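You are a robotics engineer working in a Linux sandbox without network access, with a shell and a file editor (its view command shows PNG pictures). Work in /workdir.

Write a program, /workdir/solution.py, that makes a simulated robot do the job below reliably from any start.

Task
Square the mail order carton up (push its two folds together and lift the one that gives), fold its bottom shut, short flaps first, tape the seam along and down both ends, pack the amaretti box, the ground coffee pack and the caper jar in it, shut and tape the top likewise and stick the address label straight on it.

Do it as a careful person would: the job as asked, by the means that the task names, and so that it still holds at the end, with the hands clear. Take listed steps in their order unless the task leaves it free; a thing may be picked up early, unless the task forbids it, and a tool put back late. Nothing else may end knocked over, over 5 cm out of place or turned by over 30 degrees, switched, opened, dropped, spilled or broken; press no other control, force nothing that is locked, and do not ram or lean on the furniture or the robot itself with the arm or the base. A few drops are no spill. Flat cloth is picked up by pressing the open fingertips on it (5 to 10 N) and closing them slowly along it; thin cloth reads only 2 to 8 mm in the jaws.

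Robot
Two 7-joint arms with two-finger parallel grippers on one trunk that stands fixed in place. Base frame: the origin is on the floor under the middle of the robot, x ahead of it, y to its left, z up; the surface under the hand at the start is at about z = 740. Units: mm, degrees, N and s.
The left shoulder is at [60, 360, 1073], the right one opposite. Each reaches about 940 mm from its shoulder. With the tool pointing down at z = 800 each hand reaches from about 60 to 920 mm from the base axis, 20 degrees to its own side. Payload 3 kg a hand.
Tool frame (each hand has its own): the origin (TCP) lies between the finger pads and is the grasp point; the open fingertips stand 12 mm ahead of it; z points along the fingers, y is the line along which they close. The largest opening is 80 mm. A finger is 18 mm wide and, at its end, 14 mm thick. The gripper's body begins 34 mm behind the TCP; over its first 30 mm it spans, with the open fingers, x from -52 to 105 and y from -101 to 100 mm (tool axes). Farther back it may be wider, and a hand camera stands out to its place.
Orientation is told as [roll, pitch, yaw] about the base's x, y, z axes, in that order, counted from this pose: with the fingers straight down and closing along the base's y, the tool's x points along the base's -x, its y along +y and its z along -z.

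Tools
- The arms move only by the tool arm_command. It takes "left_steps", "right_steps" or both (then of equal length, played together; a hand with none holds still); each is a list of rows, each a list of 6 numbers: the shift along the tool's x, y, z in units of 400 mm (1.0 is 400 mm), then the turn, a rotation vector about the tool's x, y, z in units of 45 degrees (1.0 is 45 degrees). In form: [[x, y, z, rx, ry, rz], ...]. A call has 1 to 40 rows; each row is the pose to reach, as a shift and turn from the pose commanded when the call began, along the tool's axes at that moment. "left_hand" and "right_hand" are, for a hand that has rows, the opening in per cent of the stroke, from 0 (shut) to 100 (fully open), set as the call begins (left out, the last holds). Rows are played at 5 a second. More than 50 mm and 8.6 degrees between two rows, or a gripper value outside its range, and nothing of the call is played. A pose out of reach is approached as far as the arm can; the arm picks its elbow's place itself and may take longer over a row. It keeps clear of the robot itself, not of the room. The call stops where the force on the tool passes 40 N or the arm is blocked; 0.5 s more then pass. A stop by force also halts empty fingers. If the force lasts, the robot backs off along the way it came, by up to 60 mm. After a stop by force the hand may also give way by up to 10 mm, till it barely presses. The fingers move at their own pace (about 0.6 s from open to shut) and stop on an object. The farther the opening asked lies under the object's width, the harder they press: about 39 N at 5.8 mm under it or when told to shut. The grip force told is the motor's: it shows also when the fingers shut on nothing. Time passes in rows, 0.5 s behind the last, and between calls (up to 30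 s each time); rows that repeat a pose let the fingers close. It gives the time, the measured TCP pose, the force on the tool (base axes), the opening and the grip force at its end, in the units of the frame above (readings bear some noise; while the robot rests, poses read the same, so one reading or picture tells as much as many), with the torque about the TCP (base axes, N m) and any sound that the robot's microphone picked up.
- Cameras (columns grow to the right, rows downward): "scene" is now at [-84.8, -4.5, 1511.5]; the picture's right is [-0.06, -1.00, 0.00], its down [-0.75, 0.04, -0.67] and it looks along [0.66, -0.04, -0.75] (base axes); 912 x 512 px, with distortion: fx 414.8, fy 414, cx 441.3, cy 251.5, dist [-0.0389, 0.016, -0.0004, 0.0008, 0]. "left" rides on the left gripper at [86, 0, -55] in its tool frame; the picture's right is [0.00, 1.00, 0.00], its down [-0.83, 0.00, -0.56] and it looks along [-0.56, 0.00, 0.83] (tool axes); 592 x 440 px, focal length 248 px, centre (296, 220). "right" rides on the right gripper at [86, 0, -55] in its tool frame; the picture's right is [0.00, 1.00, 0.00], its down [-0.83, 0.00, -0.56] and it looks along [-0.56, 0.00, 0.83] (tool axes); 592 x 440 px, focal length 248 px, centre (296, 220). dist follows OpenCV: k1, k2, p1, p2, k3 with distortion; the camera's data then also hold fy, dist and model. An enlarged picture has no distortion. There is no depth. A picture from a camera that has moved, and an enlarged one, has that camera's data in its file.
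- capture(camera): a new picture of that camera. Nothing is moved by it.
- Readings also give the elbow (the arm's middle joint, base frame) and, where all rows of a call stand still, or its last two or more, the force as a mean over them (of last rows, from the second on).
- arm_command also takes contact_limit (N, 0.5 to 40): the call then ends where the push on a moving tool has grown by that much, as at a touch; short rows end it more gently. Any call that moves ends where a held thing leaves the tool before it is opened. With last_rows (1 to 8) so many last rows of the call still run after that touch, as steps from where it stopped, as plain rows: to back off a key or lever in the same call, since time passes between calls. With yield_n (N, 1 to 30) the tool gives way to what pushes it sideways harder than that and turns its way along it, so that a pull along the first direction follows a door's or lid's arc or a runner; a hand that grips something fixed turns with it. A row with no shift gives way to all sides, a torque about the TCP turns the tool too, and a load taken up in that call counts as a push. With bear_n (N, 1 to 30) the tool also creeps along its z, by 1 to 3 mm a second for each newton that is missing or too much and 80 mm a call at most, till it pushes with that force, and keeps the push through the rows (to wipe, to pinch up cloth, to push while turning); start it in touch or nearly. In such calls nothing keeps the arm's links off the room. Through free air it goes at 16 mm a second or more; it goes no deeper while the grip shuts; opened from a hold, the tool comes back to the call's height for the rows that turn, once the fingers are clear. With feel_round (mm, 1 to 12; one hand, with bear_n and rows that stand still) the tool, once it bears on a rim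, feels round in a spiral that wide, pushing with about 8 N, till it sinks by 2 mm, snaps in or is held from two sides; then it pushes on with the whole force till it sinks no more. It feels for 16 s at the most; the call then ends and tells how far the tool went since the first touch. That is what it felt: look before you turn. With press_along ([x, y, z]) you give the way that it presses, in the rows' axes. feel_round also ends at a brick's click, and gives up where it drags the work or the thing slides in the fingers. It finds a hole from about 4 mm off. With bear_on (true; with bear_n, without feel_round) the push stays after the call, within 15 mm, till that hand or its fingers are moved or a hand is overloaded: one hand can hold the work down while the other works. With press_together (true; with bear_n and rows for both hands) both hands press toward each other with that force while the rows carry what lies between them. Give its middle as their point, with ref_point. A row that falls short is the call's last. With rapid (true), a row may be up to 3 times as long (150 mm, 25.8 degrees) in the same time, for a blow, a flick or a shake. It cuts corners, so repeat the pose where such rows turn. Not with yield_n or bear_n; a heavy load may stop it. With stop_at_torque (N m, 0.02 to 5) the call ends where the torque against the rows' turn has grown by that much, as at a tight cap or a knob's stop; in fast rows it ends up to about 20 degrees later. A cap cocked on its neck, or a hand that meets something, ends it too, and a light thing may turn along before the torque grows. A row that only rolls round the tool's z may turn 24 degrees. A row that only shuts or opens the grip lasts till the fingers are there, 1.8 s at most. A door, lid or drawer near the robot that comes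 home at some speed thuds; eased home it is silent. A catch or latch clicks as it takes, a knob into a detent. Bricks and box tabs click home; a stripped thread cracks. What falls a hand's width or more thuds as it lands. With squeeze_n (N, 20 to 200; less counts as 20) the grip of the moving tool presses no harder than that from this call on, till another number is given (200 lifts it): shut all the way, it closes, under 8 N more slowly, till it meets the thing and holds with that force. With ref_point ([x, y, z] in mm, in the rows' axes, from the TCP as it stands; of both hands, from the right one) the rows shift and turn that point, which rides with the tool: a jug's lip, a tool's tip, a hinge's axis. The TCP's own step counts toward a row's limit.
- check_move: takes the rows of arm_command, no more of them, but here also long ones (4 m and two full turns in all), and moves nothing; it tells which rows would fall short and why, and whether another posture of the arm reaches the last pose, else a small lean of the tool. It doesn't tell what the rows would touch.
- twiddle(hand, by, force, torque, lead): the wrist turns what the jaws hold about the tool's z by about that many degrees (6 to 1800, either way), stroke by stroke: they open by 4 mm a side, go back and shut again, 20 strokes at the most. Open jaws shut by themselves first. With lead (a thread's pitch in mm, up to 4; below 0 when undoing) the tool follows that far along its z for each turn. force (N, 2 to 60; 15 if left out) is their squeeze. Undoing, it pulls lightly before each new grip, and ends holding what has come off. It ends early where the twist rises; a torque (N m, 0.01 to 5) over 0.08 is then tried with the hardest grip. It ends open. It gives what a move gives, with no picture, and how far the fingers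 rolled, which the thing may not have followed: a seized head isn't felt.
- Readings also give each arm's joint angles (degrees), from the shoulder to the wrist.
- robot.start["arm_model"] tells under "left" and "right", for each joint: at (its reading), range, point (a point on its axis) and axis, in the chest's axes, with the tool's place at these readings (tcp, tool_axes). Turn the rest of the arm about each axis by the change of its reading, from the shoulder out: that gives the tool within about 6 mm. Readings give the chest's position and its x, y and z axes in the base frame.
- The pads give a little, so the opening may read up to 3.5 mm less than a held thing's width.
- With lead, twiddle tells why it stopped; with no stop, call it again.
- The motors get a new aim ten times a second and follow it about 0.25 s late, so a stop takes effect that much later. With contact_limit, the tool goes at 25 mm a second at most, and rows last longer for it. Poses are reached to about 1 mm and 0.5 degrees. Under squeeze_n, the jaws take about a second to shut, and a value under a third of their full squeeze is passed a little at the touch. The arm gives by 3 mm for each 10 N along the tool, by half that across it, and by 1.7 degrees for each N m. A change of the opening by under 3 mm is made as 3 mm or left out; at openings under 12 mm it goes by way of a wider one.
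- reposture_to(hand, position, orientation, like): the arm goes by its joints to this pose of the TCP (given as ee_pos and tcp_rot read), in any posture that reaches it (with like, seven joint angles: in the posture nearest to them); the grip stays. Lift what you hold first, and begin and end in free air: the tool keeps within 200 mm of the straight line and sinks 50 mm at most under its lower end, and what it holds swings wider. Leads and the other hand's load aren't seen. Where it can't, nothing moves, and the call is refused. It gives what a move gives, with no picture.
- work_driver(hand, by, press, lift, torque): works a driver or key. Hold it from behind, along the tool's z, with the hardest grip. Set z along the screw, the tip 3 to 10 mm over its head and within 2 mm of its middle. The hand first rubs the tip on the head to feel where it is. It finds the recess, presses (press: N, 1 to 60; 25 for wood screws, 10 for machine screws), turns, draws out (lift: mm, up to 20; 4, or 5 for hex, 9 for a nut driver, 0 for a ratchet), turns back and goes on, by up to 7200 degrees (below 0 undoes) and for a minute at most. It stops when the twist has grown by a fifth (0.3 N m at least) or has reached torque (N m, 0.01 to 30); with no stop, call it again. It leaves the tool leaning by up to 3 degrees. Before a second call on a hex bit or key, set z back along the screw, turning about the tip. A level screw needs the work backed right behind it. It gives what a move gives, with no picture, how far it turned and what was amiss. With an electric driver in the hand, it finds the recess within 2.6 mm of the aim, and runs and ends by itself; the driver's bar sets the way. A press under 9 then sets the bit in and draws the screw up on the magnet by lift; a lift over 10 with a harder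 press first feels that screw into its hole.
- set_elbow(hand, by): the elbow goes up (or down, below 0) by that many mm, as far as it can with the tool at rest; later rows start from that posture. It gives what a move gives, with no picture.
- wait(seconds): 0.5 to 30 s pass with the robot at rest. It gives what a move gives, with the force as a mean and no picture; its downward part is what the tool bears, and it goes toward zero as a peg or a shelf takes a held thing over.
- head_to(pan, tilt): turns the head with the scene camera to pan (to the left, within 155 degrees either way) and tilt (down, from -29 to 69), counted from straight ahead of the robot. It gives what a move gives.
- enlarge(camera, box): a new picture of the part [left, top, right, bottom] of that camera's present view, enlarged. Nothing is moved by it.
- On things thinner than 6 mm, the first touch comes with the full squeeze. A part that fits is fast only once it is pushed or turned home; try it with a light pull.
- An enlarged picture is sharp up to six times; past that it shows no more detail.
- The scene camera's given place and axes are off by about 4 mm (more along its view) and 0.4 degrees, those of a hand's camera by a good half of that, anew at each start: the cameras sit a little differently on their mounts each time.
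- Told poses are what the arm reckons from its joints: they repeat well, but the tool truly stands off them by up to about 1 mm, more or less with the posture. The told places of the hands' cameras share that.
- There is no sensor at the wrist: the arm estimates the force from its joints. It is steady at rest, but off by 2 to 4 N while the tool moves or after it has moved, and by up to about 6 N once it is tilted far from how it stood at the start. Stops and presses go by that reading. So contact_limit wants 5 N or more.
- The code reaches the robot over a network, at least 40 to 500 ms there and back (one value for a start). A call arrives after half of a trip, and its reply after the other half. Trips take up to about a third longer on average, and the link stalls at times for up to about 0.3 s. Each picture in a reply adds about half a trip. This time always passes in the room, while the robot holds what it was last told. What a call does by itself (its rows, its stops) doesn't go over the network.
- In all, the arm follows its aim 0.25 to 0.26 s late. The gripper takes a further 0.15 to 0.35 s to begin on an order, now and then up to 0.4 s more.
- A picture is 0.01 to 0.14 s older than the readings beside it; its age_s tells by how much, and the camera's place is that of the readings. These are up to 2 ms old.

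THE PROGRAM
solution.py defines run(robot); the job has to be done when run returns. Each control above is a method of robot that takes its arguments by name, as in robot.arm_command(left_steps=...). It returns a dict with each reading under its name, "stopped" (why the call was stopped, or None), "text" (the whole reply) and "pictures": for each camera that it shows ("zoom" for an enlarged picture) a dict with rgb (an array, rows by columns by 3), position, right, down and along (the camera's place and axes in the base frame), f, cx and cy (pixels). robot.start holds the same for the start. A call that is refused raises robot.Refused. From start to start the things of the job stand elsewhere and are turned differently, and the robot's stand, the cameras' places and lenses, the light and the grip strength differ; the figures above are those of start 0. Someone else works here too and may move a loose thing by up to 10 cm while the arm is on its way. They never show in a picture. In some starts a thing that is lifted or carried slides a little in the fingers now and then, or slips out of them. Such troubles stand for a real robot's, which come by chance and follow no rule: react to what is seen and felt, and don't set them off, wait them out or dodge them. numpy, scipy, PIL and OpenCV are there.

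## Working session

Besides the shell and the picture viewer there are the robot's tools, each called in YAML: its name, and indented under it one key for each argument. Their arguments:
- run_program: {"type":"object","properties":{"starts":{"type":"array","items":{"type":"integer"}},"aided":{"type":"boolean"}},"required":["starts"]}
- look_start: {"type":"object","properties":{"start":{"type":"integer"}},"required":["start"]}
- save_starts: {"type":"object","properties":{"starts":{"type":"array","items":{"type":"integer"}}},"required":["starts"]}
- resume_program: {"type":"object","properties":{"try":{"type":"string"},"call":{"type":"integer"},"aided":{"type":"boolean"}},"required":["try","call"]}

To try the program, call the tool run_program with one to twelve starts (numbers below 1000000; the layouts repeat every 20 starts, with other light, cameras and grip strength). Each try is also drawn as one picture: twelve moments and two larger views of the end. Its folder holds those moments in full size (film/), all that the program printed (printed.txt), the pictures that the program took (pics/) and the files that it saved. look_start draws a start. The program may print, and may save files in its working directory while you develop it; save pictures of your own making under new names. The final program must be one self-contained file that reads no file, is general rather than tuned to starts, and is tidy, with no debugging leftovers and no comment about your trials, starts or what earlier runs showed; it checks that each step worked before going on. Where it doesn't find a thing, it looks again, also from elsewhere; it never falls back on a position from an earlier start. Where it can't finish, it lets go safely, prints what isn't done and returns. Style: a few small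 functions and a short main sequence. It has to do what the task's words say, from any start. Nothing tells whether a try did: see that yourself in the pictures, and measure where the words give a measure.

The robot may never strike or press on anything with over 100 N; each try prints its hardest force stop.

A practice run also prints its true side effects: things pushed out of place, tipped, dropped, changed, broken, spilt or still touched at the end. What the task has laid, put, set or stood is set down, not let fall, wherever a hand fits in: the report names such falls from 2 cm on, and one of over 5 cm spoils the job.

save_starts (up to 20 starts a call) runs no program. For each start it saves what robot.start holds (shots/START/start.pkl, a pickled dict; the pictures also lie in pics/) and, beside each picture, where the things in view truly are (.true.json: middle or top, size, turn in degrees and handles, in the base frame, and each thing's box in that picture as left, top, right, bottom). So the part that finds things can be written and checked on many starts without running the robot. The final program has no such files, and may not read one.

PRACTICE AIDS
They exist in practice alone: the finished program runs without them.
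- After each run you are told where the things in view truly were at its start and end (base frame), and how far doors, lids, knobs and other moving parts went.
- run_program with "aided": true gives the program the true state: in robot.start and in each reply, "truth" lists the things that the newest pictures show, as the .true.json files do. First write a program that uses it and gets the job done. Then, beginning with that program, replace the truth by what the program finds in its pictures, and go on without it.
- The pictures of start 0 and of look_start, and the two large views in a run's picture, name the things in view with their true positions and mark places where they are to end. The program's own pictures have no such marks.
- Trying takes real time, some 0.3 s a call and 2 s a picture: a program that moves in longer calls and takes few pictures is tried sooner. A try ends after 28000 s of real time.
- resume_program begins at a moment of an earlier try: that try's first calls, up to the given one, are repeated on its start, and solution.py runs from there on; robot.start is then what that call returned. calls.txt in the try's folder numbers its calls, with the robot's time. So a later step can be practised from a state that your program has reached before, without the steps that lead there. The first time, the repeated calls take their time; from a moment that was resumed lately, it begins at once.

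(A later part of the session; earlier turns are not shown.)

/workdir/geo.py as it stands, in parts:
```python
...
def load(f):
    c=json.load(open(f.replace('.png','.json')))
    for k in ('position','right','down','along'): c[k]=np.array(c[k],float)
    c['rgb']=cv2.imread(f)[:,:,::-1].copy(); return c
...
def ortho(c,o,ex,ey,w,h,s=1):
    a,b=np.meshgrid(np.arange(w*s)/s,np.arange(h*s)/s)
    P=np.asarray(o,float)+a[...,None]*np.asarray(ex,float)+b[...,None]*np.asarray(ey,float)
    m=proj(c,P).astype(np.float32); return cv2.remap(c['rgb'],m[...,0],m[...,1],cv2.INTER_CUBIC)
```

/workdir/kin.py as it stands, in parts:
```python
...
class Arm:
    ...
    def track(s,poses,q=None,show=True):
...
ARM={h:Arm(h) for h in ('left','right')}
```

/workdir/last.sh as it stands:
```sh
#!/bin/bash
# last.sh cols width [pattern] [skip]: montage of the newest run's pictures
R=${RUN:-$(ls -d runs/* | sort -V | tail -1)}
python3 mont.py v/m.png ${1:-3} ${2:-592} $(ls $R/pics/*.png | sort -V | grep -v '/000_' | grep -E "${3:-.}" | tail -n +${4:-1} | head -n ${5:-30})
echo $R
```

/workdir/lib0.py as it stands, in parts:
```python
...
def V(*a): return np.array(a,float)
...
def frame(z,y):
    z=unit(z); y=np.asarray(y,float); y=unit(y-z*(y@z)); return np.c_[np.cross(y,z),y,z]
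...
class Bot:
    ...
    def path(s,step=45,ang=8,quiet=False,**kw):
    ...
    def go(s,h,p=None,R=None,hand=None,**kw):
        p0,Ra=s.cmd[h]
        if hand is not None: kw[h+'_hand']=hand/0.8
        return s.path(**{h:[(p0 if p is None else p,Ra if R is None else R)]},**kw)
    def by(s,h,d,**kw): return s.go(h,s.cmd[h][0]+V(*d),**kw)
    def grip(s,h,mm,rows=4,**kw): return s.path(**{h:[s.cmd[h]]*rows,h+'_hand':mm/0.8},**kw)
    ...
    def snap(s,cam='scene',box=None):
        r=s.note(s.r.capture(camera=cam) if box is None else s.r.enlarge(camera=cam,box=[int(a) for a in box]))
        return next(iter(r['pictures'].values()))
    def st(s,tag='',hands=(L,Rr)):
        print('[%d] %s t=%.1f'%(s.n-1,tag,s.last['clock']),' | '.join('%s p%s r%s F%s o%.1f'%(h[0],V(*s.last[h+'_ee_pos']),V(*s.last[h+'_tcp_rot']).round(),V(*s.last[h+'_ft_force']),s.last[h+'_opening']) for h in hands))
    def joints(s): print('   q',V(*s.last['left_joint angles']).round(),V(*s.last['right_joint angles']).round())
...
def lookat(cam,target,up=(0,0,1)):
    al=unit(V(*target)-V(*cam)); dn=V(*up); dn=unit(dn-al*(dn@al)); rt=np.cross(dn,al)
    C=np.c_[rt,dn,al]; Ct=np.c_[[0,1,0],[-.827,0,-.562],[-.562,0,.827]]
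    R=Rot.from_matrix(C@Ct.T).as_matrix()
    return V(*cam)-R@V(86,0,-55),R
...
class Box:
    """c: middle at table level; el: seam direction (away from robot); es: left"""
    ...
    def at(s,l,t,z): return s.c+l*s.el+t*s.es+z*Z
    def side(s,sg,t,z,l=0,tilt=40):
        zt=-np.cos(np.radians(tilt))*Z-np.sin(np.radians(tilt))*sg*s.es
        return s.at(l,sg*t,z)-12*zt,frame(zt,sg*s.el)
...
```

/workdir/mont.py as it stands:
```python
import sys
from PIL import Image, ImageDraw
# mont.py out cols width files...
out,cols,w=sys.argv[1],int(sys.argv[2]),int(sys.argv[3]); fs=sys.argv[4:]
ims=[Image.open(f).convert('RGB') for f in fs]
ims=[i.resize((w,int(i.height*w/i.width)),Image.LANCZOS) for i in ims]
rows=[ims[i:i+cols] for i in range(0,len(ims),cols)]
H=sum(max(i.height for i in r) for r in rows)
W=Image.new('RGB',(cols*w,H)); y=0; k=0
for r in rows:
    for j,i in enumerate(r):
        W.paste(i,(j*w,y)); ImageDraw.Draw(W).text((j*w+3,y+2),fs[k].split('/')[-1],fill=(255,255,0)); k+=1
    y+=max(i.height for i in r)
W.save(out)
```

View /workdir/v/m.png

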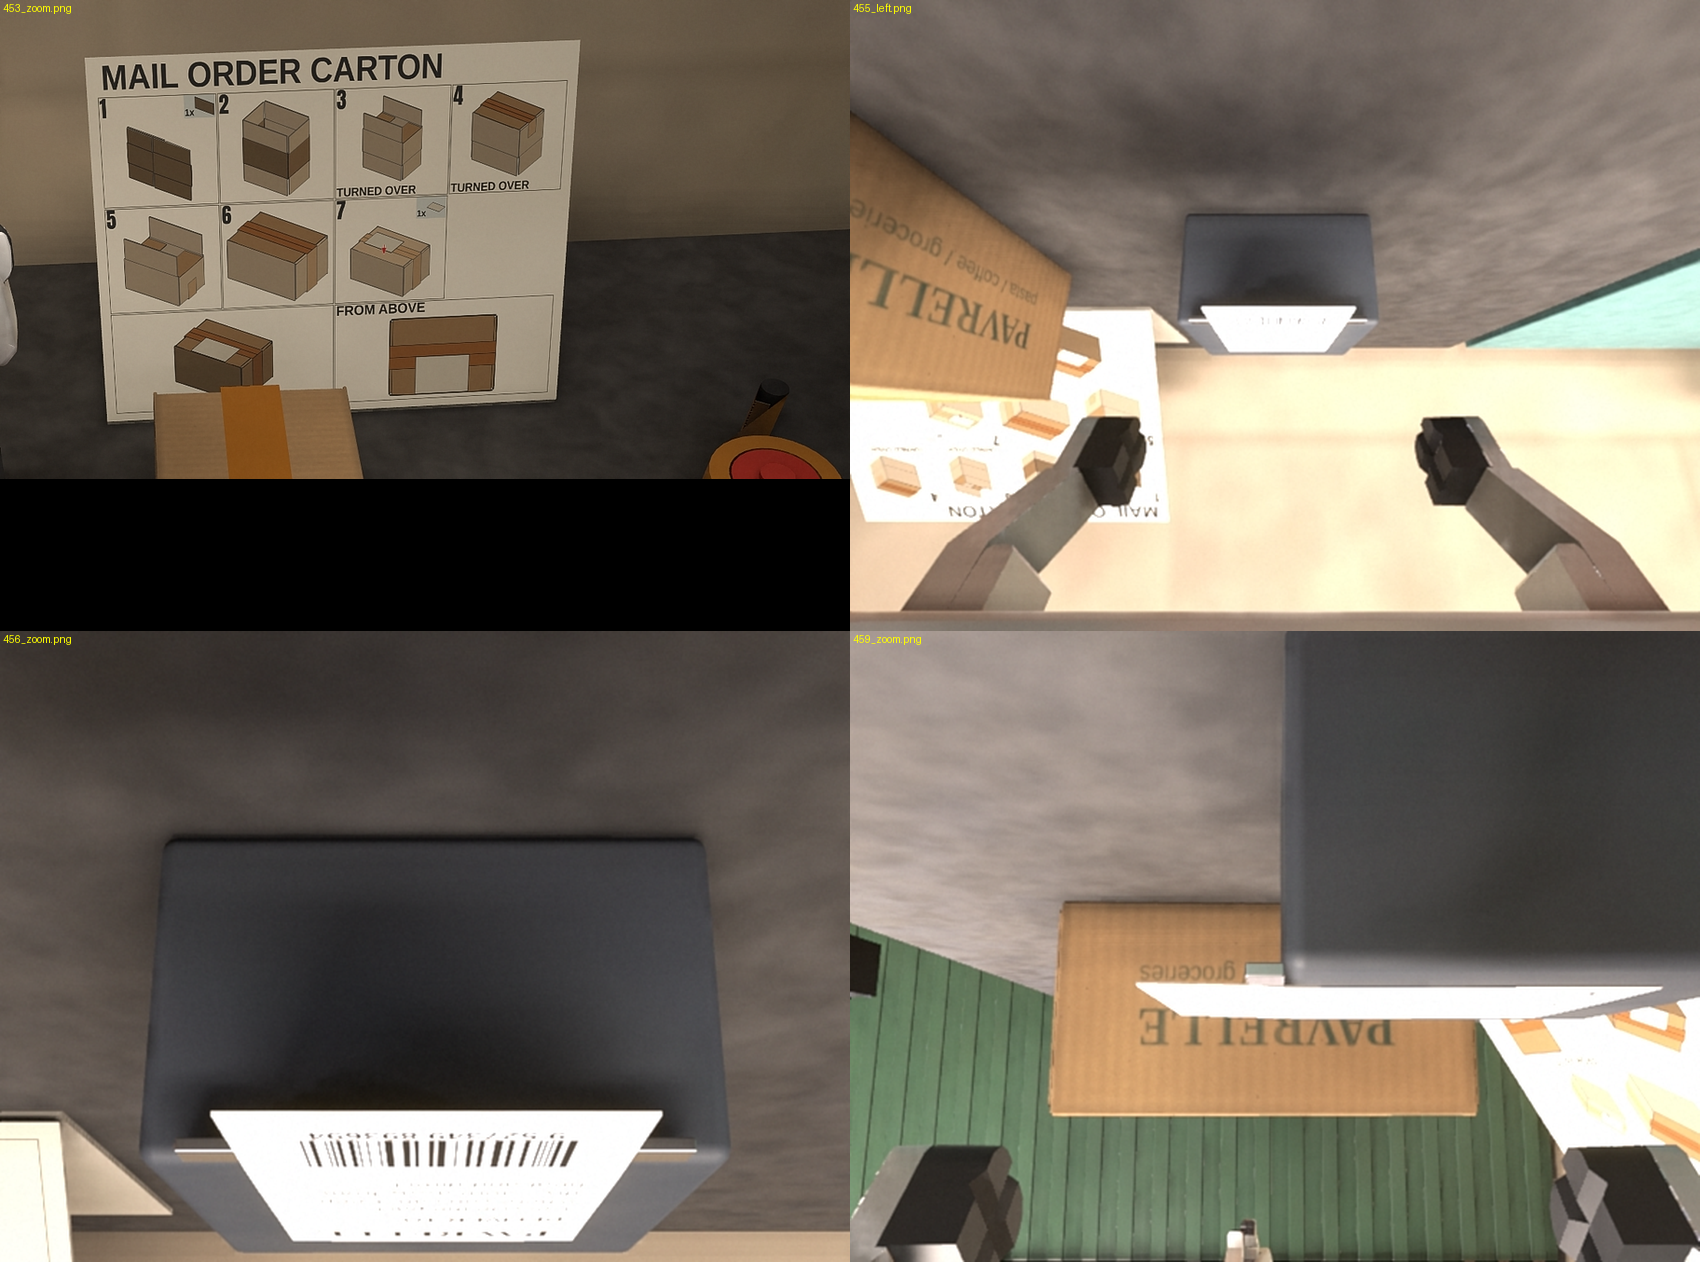

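```bash
cd /workdir; python3 - <<'E'
from kin import *; from lib0 import *
for h in (L,Rr):
  for sy in (1,-1):
    a=np.radians(35); z=V(np.cos(a),0,-np.sin(a)); R=frame(z,sy*Z)
    print(h,sy); ARM[h].track([((520,100,1000),frame(-Z,sy*X)),((560,150,900),R),((610,150,820),R),((590,-75,920),R)])
E
cat lib0.py - > solution.py <<'E'
def run(robot):
    b=Bot(robot)
    def look(tag=''): b.st(tag,[Rr]); b.snap(L,(176,130,416,310)); print('   ',b.T['address label'])
    def Rp(a): a=np.radians(a); return frame(V(np.cos(a),0,-np.sin(a)),-Z)
    b.go(L,*lookat((640,380,850),(640,150,815)))
    b.path(right=[((480,-300,1050),frame(-Z,-X)),((500,0,1000),Rp(60)),((540,150,900),Rp(35))],right_hand=30/.8); b.joints()
    b.go(Rr,(580,150,835),step=15); b.go(Rr,(610,150,817),step=4); look('in')
    b.go(Rr,(610,150,822),hand=16,step=3); look('up')
    b.grip(Rr,0,8,squeeze_n=20); look('shut')
    b.by(Rr,(-10,0,8),step=3); look('pull')
    b.by(Rr,(-20,0,30),step=5); look('pull')
    b.by(Rr,(0,0,40),step=5); look('pull')
E
```

```text
left 1
  p [ 520.  100. 1000.] q [ 14.   2.  16. 128.  -1.  51. -60.] err 0 margin 46 elbow [ 140.  317. 1386.] wrist [ 444.  144. 1207.]
  p [560. 150. 900.] q [  15.   11.   10.  138. -134.   30.   61.] err 0 margin 30 elbow [ 192.  311. 1367.] wrist [ 435.  192. 1082.]
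  p [610. 150. 820.] q [  11.   28.   11.  127. -142.   35.   66.] err 0 margin 22 elbow [ 273.  301. 1313.] wrist [ 486.  186. 1004.]
  p [590. -75. 920.] q [  26.   29.   19.  112. -102.   41.   35.] err 0 margin 29 elbow [ 245.  238. 1313.] wrist [ 450.   -3. 1081.]
left -1
  p [ 520.  100. 1000.] q [ 28.   2.   1. 128.  -0.  51. 118.] err 5 margin 1 elbow [ 139.  315. 1386.] wrist [ 443.  143. 1207.]
  p [560. 150. 900.] q [   3.   11.   21.  139. -140.   32.  118.] err 385 margin 1 elbow [ 193.  322. 1369.] wrist [ 429.  194. 1081.]
  p [610. 150. 820.] q [ -67.   98.   75.  138. -163.   85.  118.] err 327 margin 1 elbow [ 253.  615. 1008.] wrist [447. 277. 958.]
  p [590. -75. 920.] q [ -15.   98.  100.  119. -163.  115.  118.] err 298 margin 1 elbow [ 385.  365. 1043.] wrist [ 380.  -19. 1125.]
right 1
  p [ 520.  100. 1000.] q [ 71.  24. -29. 100.  13.  60. 118.] err 26 margin 1 elbow [ 162. -190. 1332.] wrist [ 449.   48. 1207.]
  p [560. 150. 900.] q [115.  87. -74. 105.  67.  21. 118.] err 9 margin 1 elbow [  -1.  -39. 1065.] wrist [346. 108. 956.]
  p [610. 150. 820.] q [105.  98. -72.  92.  74.  20. 118.] err 9 margin 1 elbow [  55.  -41. 1004.] wrist [397. 107. 879.]
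  p [590. -75. 920.] q [109.  69. -69. 123. 124.   9.  44.] err 0 margin 7 elbow [  34.  -46. 1160.] wrist [385. -12. 989.]
right -1
  p [ 520.  100. 1000.] q [ 26.  23.  22. 100. -10.  59. -39.] err 0 margin 54 elbow [ 220. -248. 1334.] wrist [ 465.   32. 1207.]
  p [560. 150. 900.] q [ 58.  35.  -9. 103. -86.  36.  34.] err 0 margin 64 elbow [ 201. -158. 1287.] wrist [ 419.   77. 1059.]
  p [610. 150. 820.] q [ 55.  49. -11.  91. -89.  32.  38.] err 0 margin 50 elbow [ 239. -129. 1220.] wrist [472.  81. 983.]
  p [590. -75. 920.] q [  51.   17.  -22.  127. -119.   23.   55.] err 0 margin 45 elbow [ 189. -249. 1352.] wrist [ 462. -125. 1098.]
```

resume_program:
  try: "039_start9"
  call: 381
  aided: true

```text
start 9: the program ran to its end; ended at 628 s after 15 calls; force stops 0; side effects: parcel label is still touched; ground coffee pack was let fall 2 cm into its place; picture: runs/041_start9/film.png
truly, at the start (base frame, mm): mail order carton middle [560.0, -135.0, 742.0], turned -90.0 degrees; amaretti box middle [468.0, 77.0, 765.0], turned 88.0 degrees; mail order carton inside top [510.0, -135.0, 818.0], turned -90.0 degrees; ground coffee pack middle [444.0, 243.0, 762.0], turned -133.0 degrees; caper jar middle [576.0, 191.0, 770.0], turned 104.0 degrees; address label middle [665.0, 150.0, 815.0], turned -90.0 degrees; label feeder middle [691.0, 150.0, 777.0], turned -90.0 degrees; mail order carton back bottom flap middle [466.0, -285.0, 751.0], turned to 0.0 degrees (shut 90.0, open 0.0); mail order carton back wall middle [560.0, -285.0, 751.0], turned to 178.0 degrees (shut 90.0, open 0.0); mail order carton front bottom flap middle [466.0, -135.0, 742.0], turned to 0.0 degrees (shut 90.0, open 0.0); mail order carton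 left bottom flap middle [470.0, -100.0, 748.0], turned to 0.0 degrees (shut 90.0, open 0.0); mail order carton left wall middle [560.0, -100.0, 748.0], turned to 2.0 degrees (shut 90.0, open 0.0); mail order carton back top flap middle [654.0, -285.0, 751.0], turned to 0.0 degrees (shut 90.0, open 0.0); mail order carton front top flap middle [654.0, -135.0, 742.0], turned to 0.0 degrees (shut 90.0, open 0.0); mail order carton left top flap middle [650.0, -100.0, 748.0], turned to 0.0 degrees (shut 90.0, open 0.0)
truly, at the end (base frame, mm): mail order carton middle [629.0, -190.0, 797.0], turned 178.0 degrees; address label middle [622.0, 150.0, 864.0], turned -90.0 degrees; label feeder middle [691.0, 150.0, 777.0], turned -90.0 degrees; mail order carton back wall middle [633.0, -37.0, 797.0], turned to 90.3 degrees (shut 90.0, open 0.0); mail order carton back top flap middle [632.0, -75.0, 853.0], turned to 90.3 degrees (shut 90.0, open 0.0); mail order carton right top flap middle [557.0, -111.0, 849.0], turned to 90.0 degrees (shut 90.0, open 0.0); mail order carton back bottom flap middle [632.0, -75.0, 742.0], turned to 90.0 degrees (shut 90.0, open 0.0); mail order carton right wall middle [519.0, -110.0, 797.0], turned to 89.7 degrees (shut 90.0, open 0.0); mail order carton front top flap middle [630.0, -152.0, 853.0], turned to 90.3 degrees (shut 90.0, open 0.0); mail order carton left wall middle [743.0, -117.0, 797.0], turned to 89.7 degrees (shut 90.0, open 0.0)
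truly, parts that move: mail order carton back bottom flap turns from 90 (shut) to 0 (open) degrees: 0 at the start, 0 to 90 on the way, 90 at the end; mail order carton back wall turns from 90 (shut) to 0 (open) degrees: 178 at the start, 90.3 to 178 on the way, 90.3 at the end; mail order carton front bottom flap turns from 90 (shut) to 0 (open) degrees: 0 at the start, 0 to 90 on the way, 90 at the end; mail order carton left bottom flap turns from 90 (shut) to 0 (open) degrees: 0 at the start, 0 to 0 on the way, 0 at the end; mail order carton left wall turns from 90 (shut) to 0 (open) degrees: 2 at the start, 2 to 89.7 on the way, 89.7 at the end; mail order carton back top flap turns from 90 (shut) to 0 (open) degrees: 0 at the start, 0 to 90.3 on the way, 90.3 at the end; mail order carton front top flap turns from 90 (shut) to 0 (open) degrees: 0 at the start, 0 to 90.3 on the way, 90.3 at the end; mail order carton left top flap turns from 90 (shut) to 0 (open) degrees: 0 at the start, 0 to 0 on the way, 0 at the end
   q [-71.  74.  73. 118. -32.  44. -78.] [  26.   37.   31.  106. -101.   54.   35.]
[4] in t=616.4 r p[612.  150.1 819.1] r[-55.  -0.  90.] F[-0.2  0.2  2.1] o30.0
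    {'name': 'address label', 'centre': [665.0, 150.0, 815.0], 'size': [76.0, 114.0, 0.0], 'yaw': -90.0, 'tilt': 0, 'foot_top_z': [814.0, 816.0]}
[6] up t=617.6 r p[612.5 150.9 824.5] r[-55.  -0.  90.] F[-0.3  0.6  1.2] o15.9
    {'name': 'address label', 'centre': [665.0, 150.0, 817.0], 'size': [76.0, 114.0, 0.0], 'yaw': -90.0, 'tilt': 0, 'foot_top_z': [815.0, 819.0]}
[8] shut t=620.6 r p[614.  151.  830.4] r[-56.  -0.  90.] F[-0.8 -0.9 12.3] o2.7
    {'name': 'address label', 'centre': [667.0, 150.0, 823.0], 'size': [76.0, 114.0, 0.0], 'yaw': -90.0, 'tilt': 0, 'foot_top_z': [815.0, 832.0]}
[10] pull t=622.9 r p[604.2 150.3 835.2] r[-56.  -0.  90.] F[ 1.9 -0.1  7.6] o0.3
    {'name': 'address label', 'centre': [651.0, 150.0, 836.0], 'size': [76.0, 114.0, 0.0], 'yaw': -90.0, 'tilt': 36, 'foot_top_z': [815.0, 858.0]}
[12] pull t=625.3 r p[582.2 150.4 862.1] r[-55.  -0.  90.] F[-0.8  2.2  1. ] o0.3
    {'name': 'address label', 'centre': [633.0, 150.0, 839.0], 'size': [76.0, 114.0, 0.0], 'yaw': -90.0, 'tilt': 25, 'foot_top_z': [815.0, 863.0]}
[14] pull t=627.7 r p[581.7 150.2 902.2] r[-55.  -0.  90.] F[-0.8  0.7  0. ] o0.3
    {'name': 'address label', 'centre': [622.0, 150.0, 864.0], 'size': [76.0, 114.0, 0.0], 'yaw': -90.0, 'tilt': 47, 'foot_top_z': [824.0, 903.0]}
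```

```bash
cd /workdir; ./last.sh 3 560
```

```text
runs/041_start9
```

View /workdir/v/m.png

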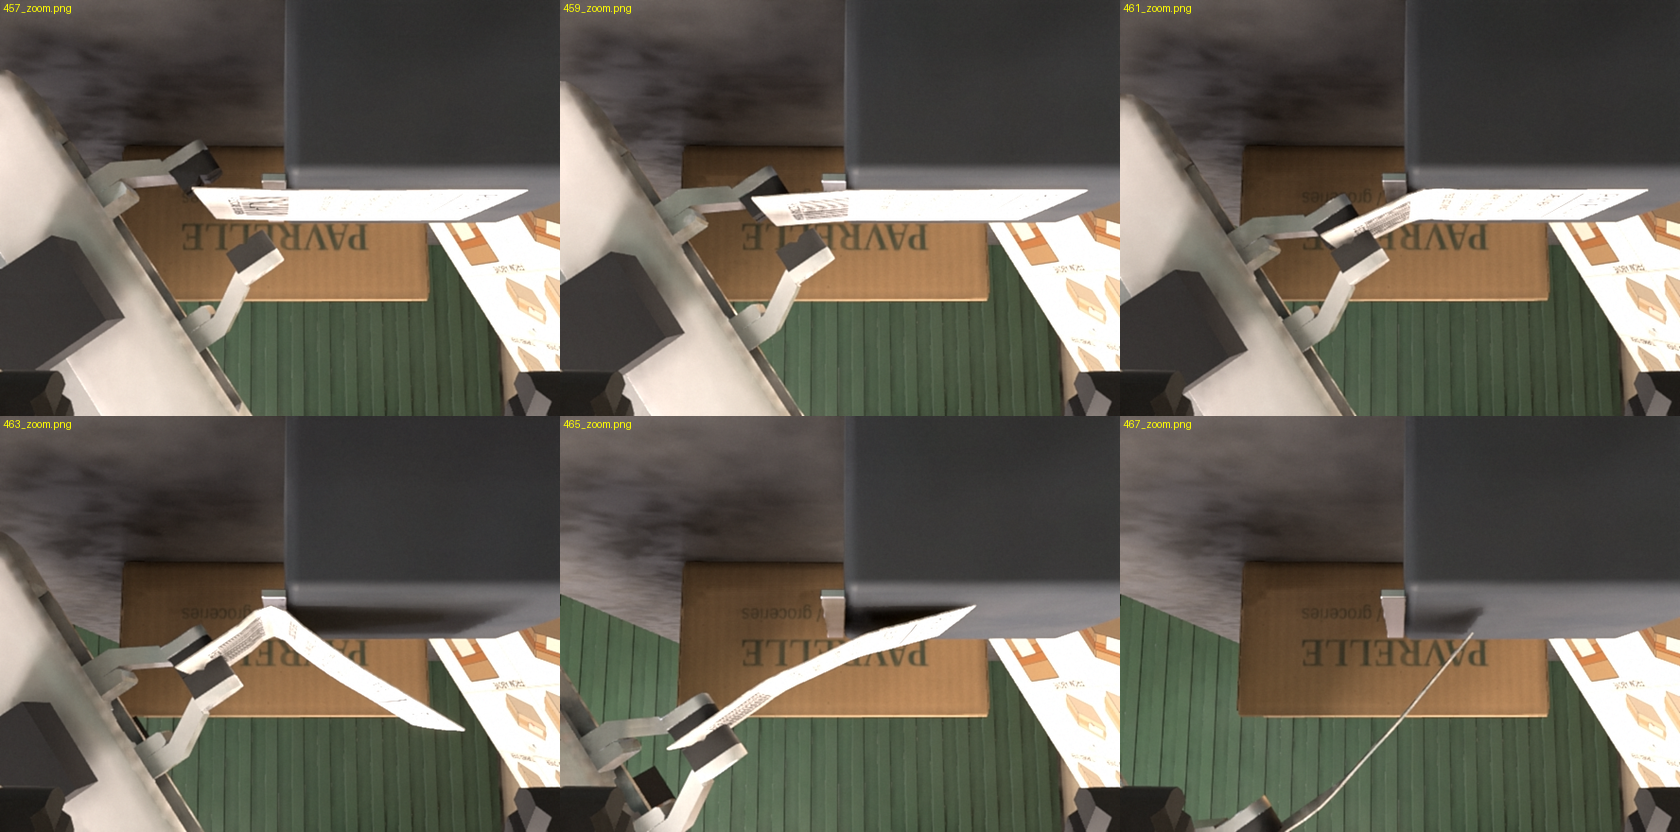

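```bash
cd /workdir
cat lib0.py - > solution.py <<'E'
def run(robot):
    b=Bot(robot); B=Box((631,-114),-2)
    def look(tag=''): b.st(tag,[Rr]); b.snap(L,(146,110,446,330)); t=b.T['address label']; print('   ',t['centre'],t['yaw'],t['tilt'],t['foot_top_z'])
    def P(l,z,a): a=np.radians(a); return B.at(l,-35,113.8+z),B.R@frame(V(np.cos(a),0,-np.sin(a)),-Z)
    b.by(Rr,(0,0,90),step=15); b.go(Rr,*P(0,130,50),step=25)
    b.go(L,(640,200,950)); b.go(L,*lookat((630,110,900),(630,-150,880))); look('hang')
    b.go(Rr,*P(0,100,50),step=6); look('100')
    for l,z in [(-5,88),(-15,75),(-25,58),(-33,42),(-39,28)]:
        b.go(Rr,*P(l,z,50),step=4); look(str(z))
E
```

```text
(no output)
```

resume_program:
  try: "041_start9"
  call: 395
  aided: true

```text
start 9: the program ran to its end; ended at 646 s after 17 calls; force stops 0; side effects: parcel label is still touched; ground coffee pack was let fall 2 cm into its place; picture: runs/042_start9/film.png
truly, at the start (base frame, mm): mail order carton middle [560.0, -135.0, 742.0], turned -90.0 degrees; amaretti box middle [468.0, 77.0, 765.0], turned 88.0 degrees; mail order carton inside top [510.0, -135.0, 818.0], turned -90.0 degrees; ground coffee pack middle [444.0, 243.0, 762.0], turned -133.0 degrees; caper jar middle [576.0, 191.0, 770.0], turned 104.0 degrees; address label middle [665.0, 150.0, 815.0], turned -90.0 degrees; label feeder middle [691.0, 150.0, 777.0], turned -90.0 degrees; mail order carton back bottom flap middle [466.0, -285.0, 751.0], turned to 0.0 degrees (shut 90.0, open 0.0); mail order carton back wall middle [560.0, -285.0, 751.0], turned to 178.0 degrees (shut 90.0, open 0.0); mail order carton front bottom flap middle [466.0, -135.0, 742.0], turned to 0.0 degrees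 (shut 90.0, open 0.0); mail order carton left bottom flap middle [470.0, -100.0, 748.0], turned to 0.0 degrees (shut 90.0, open 0.0); mail order carton left wall middle [560.0, -100.0, 748.0], turned to 2.0 degrees (shut 90.0, open 0.0); mail order carton back top flap middle [654.0, -285.0, 751.0], turned to 0.0 degrees (shut 90.0, open 0.0); mail order carton front top flap middle [654.0, -135.0, 742.0], turned to 0.0 degrees (shut 90.0, open 0.0); mail order carton left top flap middle [650.0, -100.0, 748.0], turned to 0.0 degrees (shut 90.0, open 0.0)
truly, at the end (base frame, mm): mail order carton middle [627.0, -191.0, 797.0], turned 178.0 degrees; address label middle [642.0, -150.0, 869.0], turned -92.0 degrees; mail order carton front top flap middle [628.0, -153.0, 853.0], turned to 90.3 degrees (shut 90.0, open 0.0); mail order carton right top flap middle [556.0, -111.0, 849.0], turned to 90.0 degrees (shut 90.0, open 0.0); mail order carton back top flap middle [631.0, -76.0, 853.0], turned to 90.3 degrees (shut 90.0, open 0.0); mail order carton right wall middle [518.0, -110.0, 797.0], turned to 89.7 degrees (shut 90.0, open 0.0); mail order carton back wall middle [632.0, -37.0, 797.0], turned to 90.3 degrees (shut 90.0, open 0.0); mail order carton back bottom flap middle [631.0, -76.0, 742.0], turned to 90.0 degrees (shut 90.0, open 0.0); mail order carton left wall middle [741.0, -118.0, 797.0], turned to 89.7 degrees (shut 90.0, open 0.0); label feeder middle [691.0, 150.0, 777.0], turned -90.0 degrees; carton leaflet middle [939.0, -210.0, 873.0], turned -90.0 degrees; red tape gun middle [634.0, -565.0, 769.0], turned 10.0 degrees
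truly, parts that move: mail order carton back bottom flap turns from 90 (shut) to 0 (open) degrees: 0 at the start, 0 to 90 on the way, 90 at the end; mail order carton back wall turns from 90 (shut) to 0 (open) degrees: 178 at the start, 90.3 to 178 on the way, 90.3 at the end; mail order carton front bottom flap turns from 90 (shut) to 0 (open) degrees: 0 at the start, 0 to 90 on the way, 90 at the end; mail order carton left bottom flap turns from 90 (shut) to 0 (open) degrees: 0 at the start, 0 to 0 on the way, 0 at the end; mail order carton left wall turns from 90 (shut) to 0 (open) degrees: 2 at the start, 2 to 89.7 on the way, 89.7 at the end; mail order carton back top flap turns from 90 (shut) to 0 (open) degrees: 0 at the start, 0 to 90.3 on the way, 90.3 at the end; mail order carton front top flap turns from 90 (shut) to 0 (open) degrees: 0 at the start, 0 to 90.3 on the way, 90.3 at the end; mail order carton left top flap turns from 90 (shut) to 0 (open) degrees: 0 at the start, 0 to 0 on the way, 0 at the end
[4] hang t=635.6 r p[ 629.9 -148.2  984.7] r[-40.   0.  88.] F[-2.8  0.7  0.3] o0.3
    [660.0, -151.0, 938.0] -92.0 59 [890.0, 985.0]
[6] 100 t=637.4 r p[ 629.9 -148.5  954.1] r[-40.   0.  88.] F[-1.6  1.   1.8] o0.3
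    [660.0, -150.0, 907.0] -92.0 59 [859.0, 955.0]
[8] 88 t=639.0 r p[ 625.1 -148.5  942.4] r[-40.   0.  88.] F[-0.7  0.7  1.3] o0.3
    [661.0, -151.0, 899.0] -92.0 52 [854.0, 943.0]
[10] 75 t=640.8 r p[ 615.1 -148.   929.2] r[-40.   0.  88.] F[0.6 0.4 1.2] o0.3
    [657.0, -150.0, 892.0] -92.0 42 [854.0, 930.0]
[12] 58 t=642.6 r p[ 604.5 -147.8  912.4] r[-40.   0.  88.] F[ 0.5 -0.3  2.1] o0.3
    [651.0, -150.0, 884.0] -92.0 30 [854.0, 913.0]
[14] 42 t=644.5 r p[ 596.5 -146.9  896.4] r[-40.   0.  88.] F[ 0.3 -0.9  1.9] o0.3
    [645.0, -149.0, 876.0] -92.0 20 [854.0, 898.0]
[16] 28 t=646.0 r p[ 592.  -147.5  883.1] r[-40.   0.  88.] F[1.5 0.4 4.5] o0.3
    [642.0, -150.0, 869.0] -92.0 0 [854.0, 884.0]
```

```bash
cd /workdir; ./last.sh 4 480
```

```text
runs/042_start9
```

View /workdir/v/m.png

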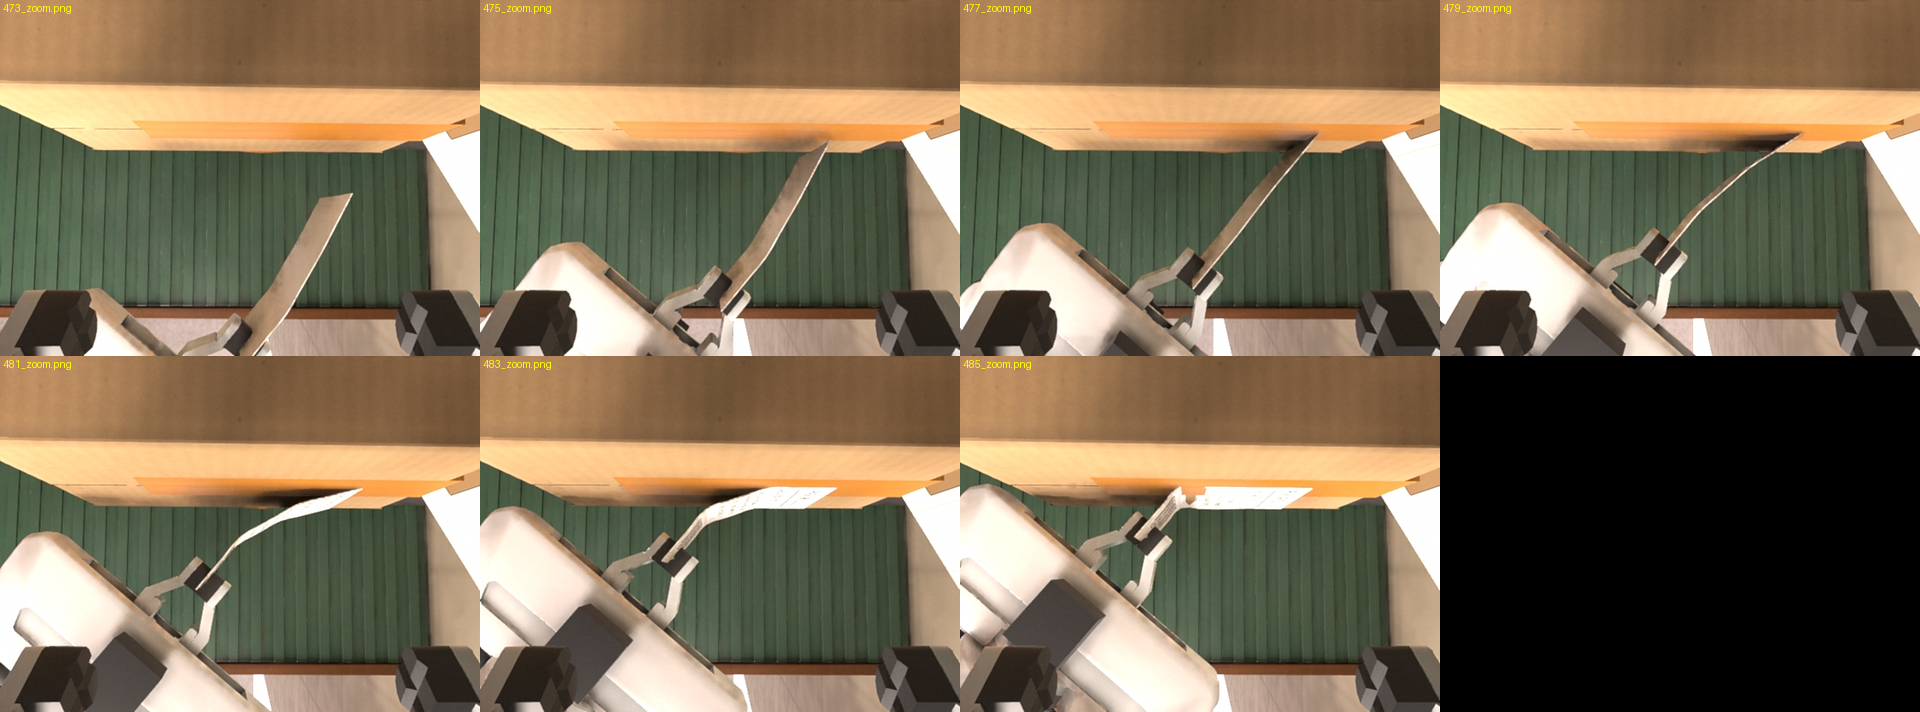

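```bash
cd /workdir
cat lib0.py - > solution.py <<'E'
def run(robot):
    b=Bot(robot); B=Box((630,-114),-2)
    def look(tag=''): b.st(tag); b.snap('scene',(400,160,530,270)); t=b.T['address label']; print('   ',t['centre'],t['yaw'],t['tilt'],t['foot_top_z'])
    def P(l,z,a): a=np.radians(a); return B.at(l,-35,113.8+z),B.R@frame(V(np.cos(a),0,-np.sin(a)),-Z)
    b.go(L,*B.side(1,60,190,50,35),hand=0); b.go(L,*B.side(1,-30,135,45,35),step=15); b.go(L,*B.side(1,-30,116,45,35),step=3); look('press')
    b.grip(Rr,16); look('open')
    b.go(Rr,*P(-55,26,50),step=3); look('back')
    b.go(Rr,*P(-85,50,50),step=8); look('back')
    b.go(Rr,*P(-150,150,50),step=25); b.by(Rr,(0,-200,0))
    b.go(L,*B.side(1,-30,140,45,35),step=8); look('up')
    for l in (0,-38):
        b.go(L,*B.side(1,-30,150,l,35),step=15); b.go(L,*B.side(1,-30,116,l,35),step=4); b.st('p',[L]); b.go(L,*B.side(1,-30,150,l,35),step=15)
    b.go(L,*lookat((630,110,900),(630,-150,880))); b.snap(L,(146,110,446,330));  look('end')
E
```

```text
(no output)
```

resume_program:
  try: "042_start9"
  call: 412
  aided: true

```text
start 9: the program ran to its end; ended at 675 s after 23 calls; force stops 0; side effects: ground coffee pack was let fall 2 cm into its place; picture: runs/043_start9/film.png
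truly, at the start (base frame, mm): mail order carton middle [560.0, -135.0, 742.0], turned -90.0 degrees; amaretti box middle [468.0, 77.0, 765.0], turned 88.0 degrees; mail order carton inside top [510.0, -135.0, 818.0], turned -90.0 degrees; ground coffee pack middle [444.0, 243.0, 762.0], turned -133.0 degrees; caper jar middle [576.0, 191.0, 770.0], turned 104.0 degrees; address label middle [665.0, 150.0, 815.0], turned -90.0 degrees; label feeder middle [691.0, 150.0, 777.0], turned -90.0 degrees; mail order carton back bottom flap middle [466.0, -285.0, 751.0], turned to 0.0 degrees (shut 90.0, open 0.0); mail order carton back wall middle [560.0, -285.0, 751.0], turned to 178.0 degrees (shut 90.0, open 0.0); mail order carton front bottom flap middle [466.0, -135.0, 742.0], turned to 0.0 degrees (shut 90.0, open 0.0); mail order carton left bottom flap middle [470.0, -100.0, 748.0], turned to 0.0 degrees (shut 90.0, open 0.0); mail order carton left wall middle [560.0, -100.0, 748.0], turned to 2.0 degrees (shut 90.0, open 0.0); mail order carton back top flap middle [654.0, -285.0, 751.0], turned to 0.0 degrees (shut 90.0, open 0.0); mail order carton front top flap middle [654.0, -135.0, 742.0], turned to 0.0 degrees (shut 90.0, open 0.0); mail order carton left top flap middle [650.0, -100.0, 748.0], turned to 0.0 degrees (shut 90.0, open 0.0)
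truly, at the end (base frame, mm): mail order carton middle [625.0, -191.0, 797.0], turned 178.0 degrees; address label middle [634.0, -150.0, 856.0], turned -92.0 degrees; mail order carton back top flap middle [629.0, -75.0, 853.0], turned to 90.2 degrees (shut 90.0, open 0.0); mail order carton back wall middle [630.0, -37.0, 797.0], turned to 90.3 degrees (shut 90.0, open 0.0); mail order carton right top flap middle [554.0, -111.0, 849.0], turned to 89.9 degrees (shut 90.0, open 0.0); mail order carton front top flap middle [627.0, -153.0, 853.0], turned to 90.2 degrees (shut 90.0, open 0.0); mail order carton back bottom flap middle [629.0, -75.0, 742.0], turned to 90.0 degrees (shut 90.0, open 0.0); mail order carton right wall middle [516.0, -110.0, 797.0], turned to 89.7 degrees (shut 90.0, open 0.0); mail order carton left wall middle [740.0, -118.0, 797.0], turned to 89.7 degrees (shut 90.0, open 0.0); label feeder middle [691.0, 150.0, 777.0], turned -90.0 degrees; mail order carton right bottom flap middle [554.0, -111.0, 745.0], turned to 89.7 degrees (shut 90.0, open 0.0); red tape gun middle [634.0, -565.0, 769.0], turned 10.0 degrees; carton leaflet middle [939.0, -210.0, 873.0], turned -90.0 degrees
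truly, parts that move: mail order carton back bottom flap turns from 90 (shut) to 0 (open) degrees: 0 at the start, 0 to 90 on the way, 90 at the end; mail order carton back wall turns from 90 (shut) to 0 (open) degrees: 178 at the start, 90.3 to 178 on the way, 90.3 at the end; mail order carton front bottom flap turns from 90 (shut) to 0 (open) degrees: 0 at the start, 0 to 0 on the way, 0 at the end; mail order carton left bottom flap turns from 90 (shut) to 0 (open) degrees: 0 at the start, 0 to 0 on the way, 0 at the end; mail order carton left wall turns from 90 (shut) to 0 (open) degrees: 2 at the start, 2 to 89.7 on the way, 89.7 at the end; mail order carton back top flap turns from 90 (shut) to 0 (open) degrees: 0 at the start, 0 to 90.3 on the way, 90.2 at the end; mail order carton front top flap turns from 90 (shut) to 0 (open) degrees: 0 at the start, 0 to 90.3 on the way, 90.2 at the end; mail order carton left top flap turns from 90 (shut) to 0 (open) degrees: 0 at the start, 0 to 0 on the way, 0 at the end
[3] press t=651.9 l p[ 675.7 -138.3  870. ] r[ -1. -35. -92.] F[-1.3  3.5  8.8] o0.0 | r p[ 590.3 -147.2  882.8] r[-40.   0.  88.] F[-0.2  0.6  4.3] o0.3
    [640.0, -150.0, 869.0] -92.0 0 [854.0, 884.0]
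[5] open t=653.9 l p[ 675.7 -138.5  869.9] r[ -0. -35. -92.] F[-1.   2.7  8.5] o0.0 | r p[ 590.5 -147.   882.1] r[-40.   0.  88.] F[-2.1  2.8  0.5] o16.5
    [638.0, -150.0, 866.0] -92.0 0 [854.0, 878.0]
[7] back t=656.1 l p[ 675.5 -138.4  869.9] r[  0. -35. -92.] F[0.8 1.1 8. ] o0.0 | r p[ 572.4 -146.9  879.6] r[-40.   0.  88.] F[ 0.2  3.8 -0.2] o16.2
    [634.0, -150.0, 856.0] -92.0 0 [854.0, 857.0]
[9] back t=657.9 l p[ 675.5 -138.4  869.9] r[  0. -35. -92.] F[0.6 1.2 8. ] o0.0 | r p[ 542.8 -145.7  903. ] r[-40.   0.  88.] F[-0.9  3.1  0.1] o16.2
    [634.0, -150.0, 856.0] -92.0 0 [854.0, 857.0]
[13] up t=662.7 l p[ 674.6 -138.9  890. ] r[  0. -35. -92.] F[ 0.3  1.1 -0.3] o0.3 | r p[ 477.5 -343.5 1002.4] r[-40.   0.  88.] F[0.4 0.9 2.4] o16.2
    [634.0, -149.0, 856.0] -92.0 0 [855.0, 857.0]
[16] p t=666.7 l p[ 629.6 -137.6  870.1] r[  0. -35. -92.] F[-1.6  2.1  8.9] o0.3
[19] p t=671.5 l p[ 592.  -136.3  870. ] r[  0. -35. -92.] F[-2.3  2.5 10.4] o0.3
[22] end t=675.0 l p[630.3  11.8 931.8] r[  1. -51. -91.] F[ 0.9  2.  -0.3] o0.3 | r p[ 477.4 -344.1 1002.5] r[-40.   0.  88.] F[1.3 1.3 2.2] o16.2
    [634.0, -150.0, 856.0] -92.0 0 [855.0, 857.0]
```

```bash
cd /workdir; ./last.sh 4 480
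```

```text
runs/043_start9
```

View /workdir/v/m.png

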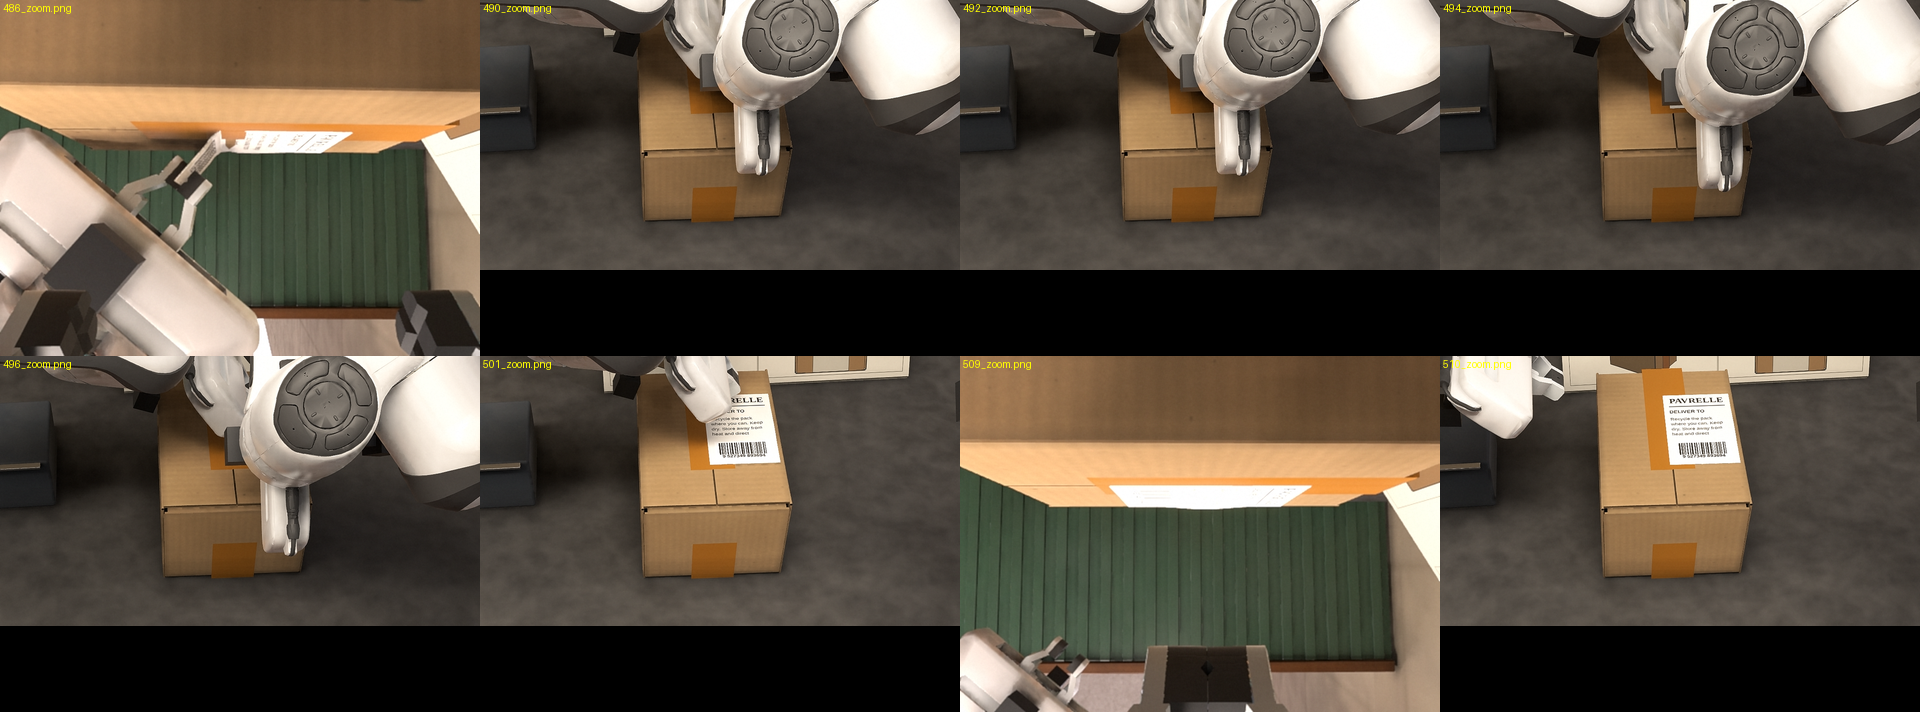

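```bash
cd /workdir
python3 - <<'E'
from geo import *
import glob
tiles=[]
for s in range(20):
    c=load(glob.glob(f'shots/{s}/pics/*scene.png')[0])
    o=ortho(c,(1150,600,740),(0,-1,0),(-1,0,0),1500,950,1)[:,:,::-1]
    o=cv2.resize(o,None,fx=1/3,fy=1/3,interpolation=cv2.INTER_AREA)
    o=(255*(o/255.)**.75).astype(np.uint8)
    for x in range(300,1101,100):
        for y in range(-800,501,100): cv2.circle(o,(int((600-y)/3),int((1150-x)/3)),2 if (y==0 or x==500) else 1,(0,255,255),-1)
    cv2.putText(o,str(s),(5,20),0,.7,(0,0,255),2); tiles.append(o)
cv2.imwrite('v/m.png',np.vstack([np.hstack(tiles[i:i+4]) for i in range(0,20,4)]))
E
```

```text
(no output)
```

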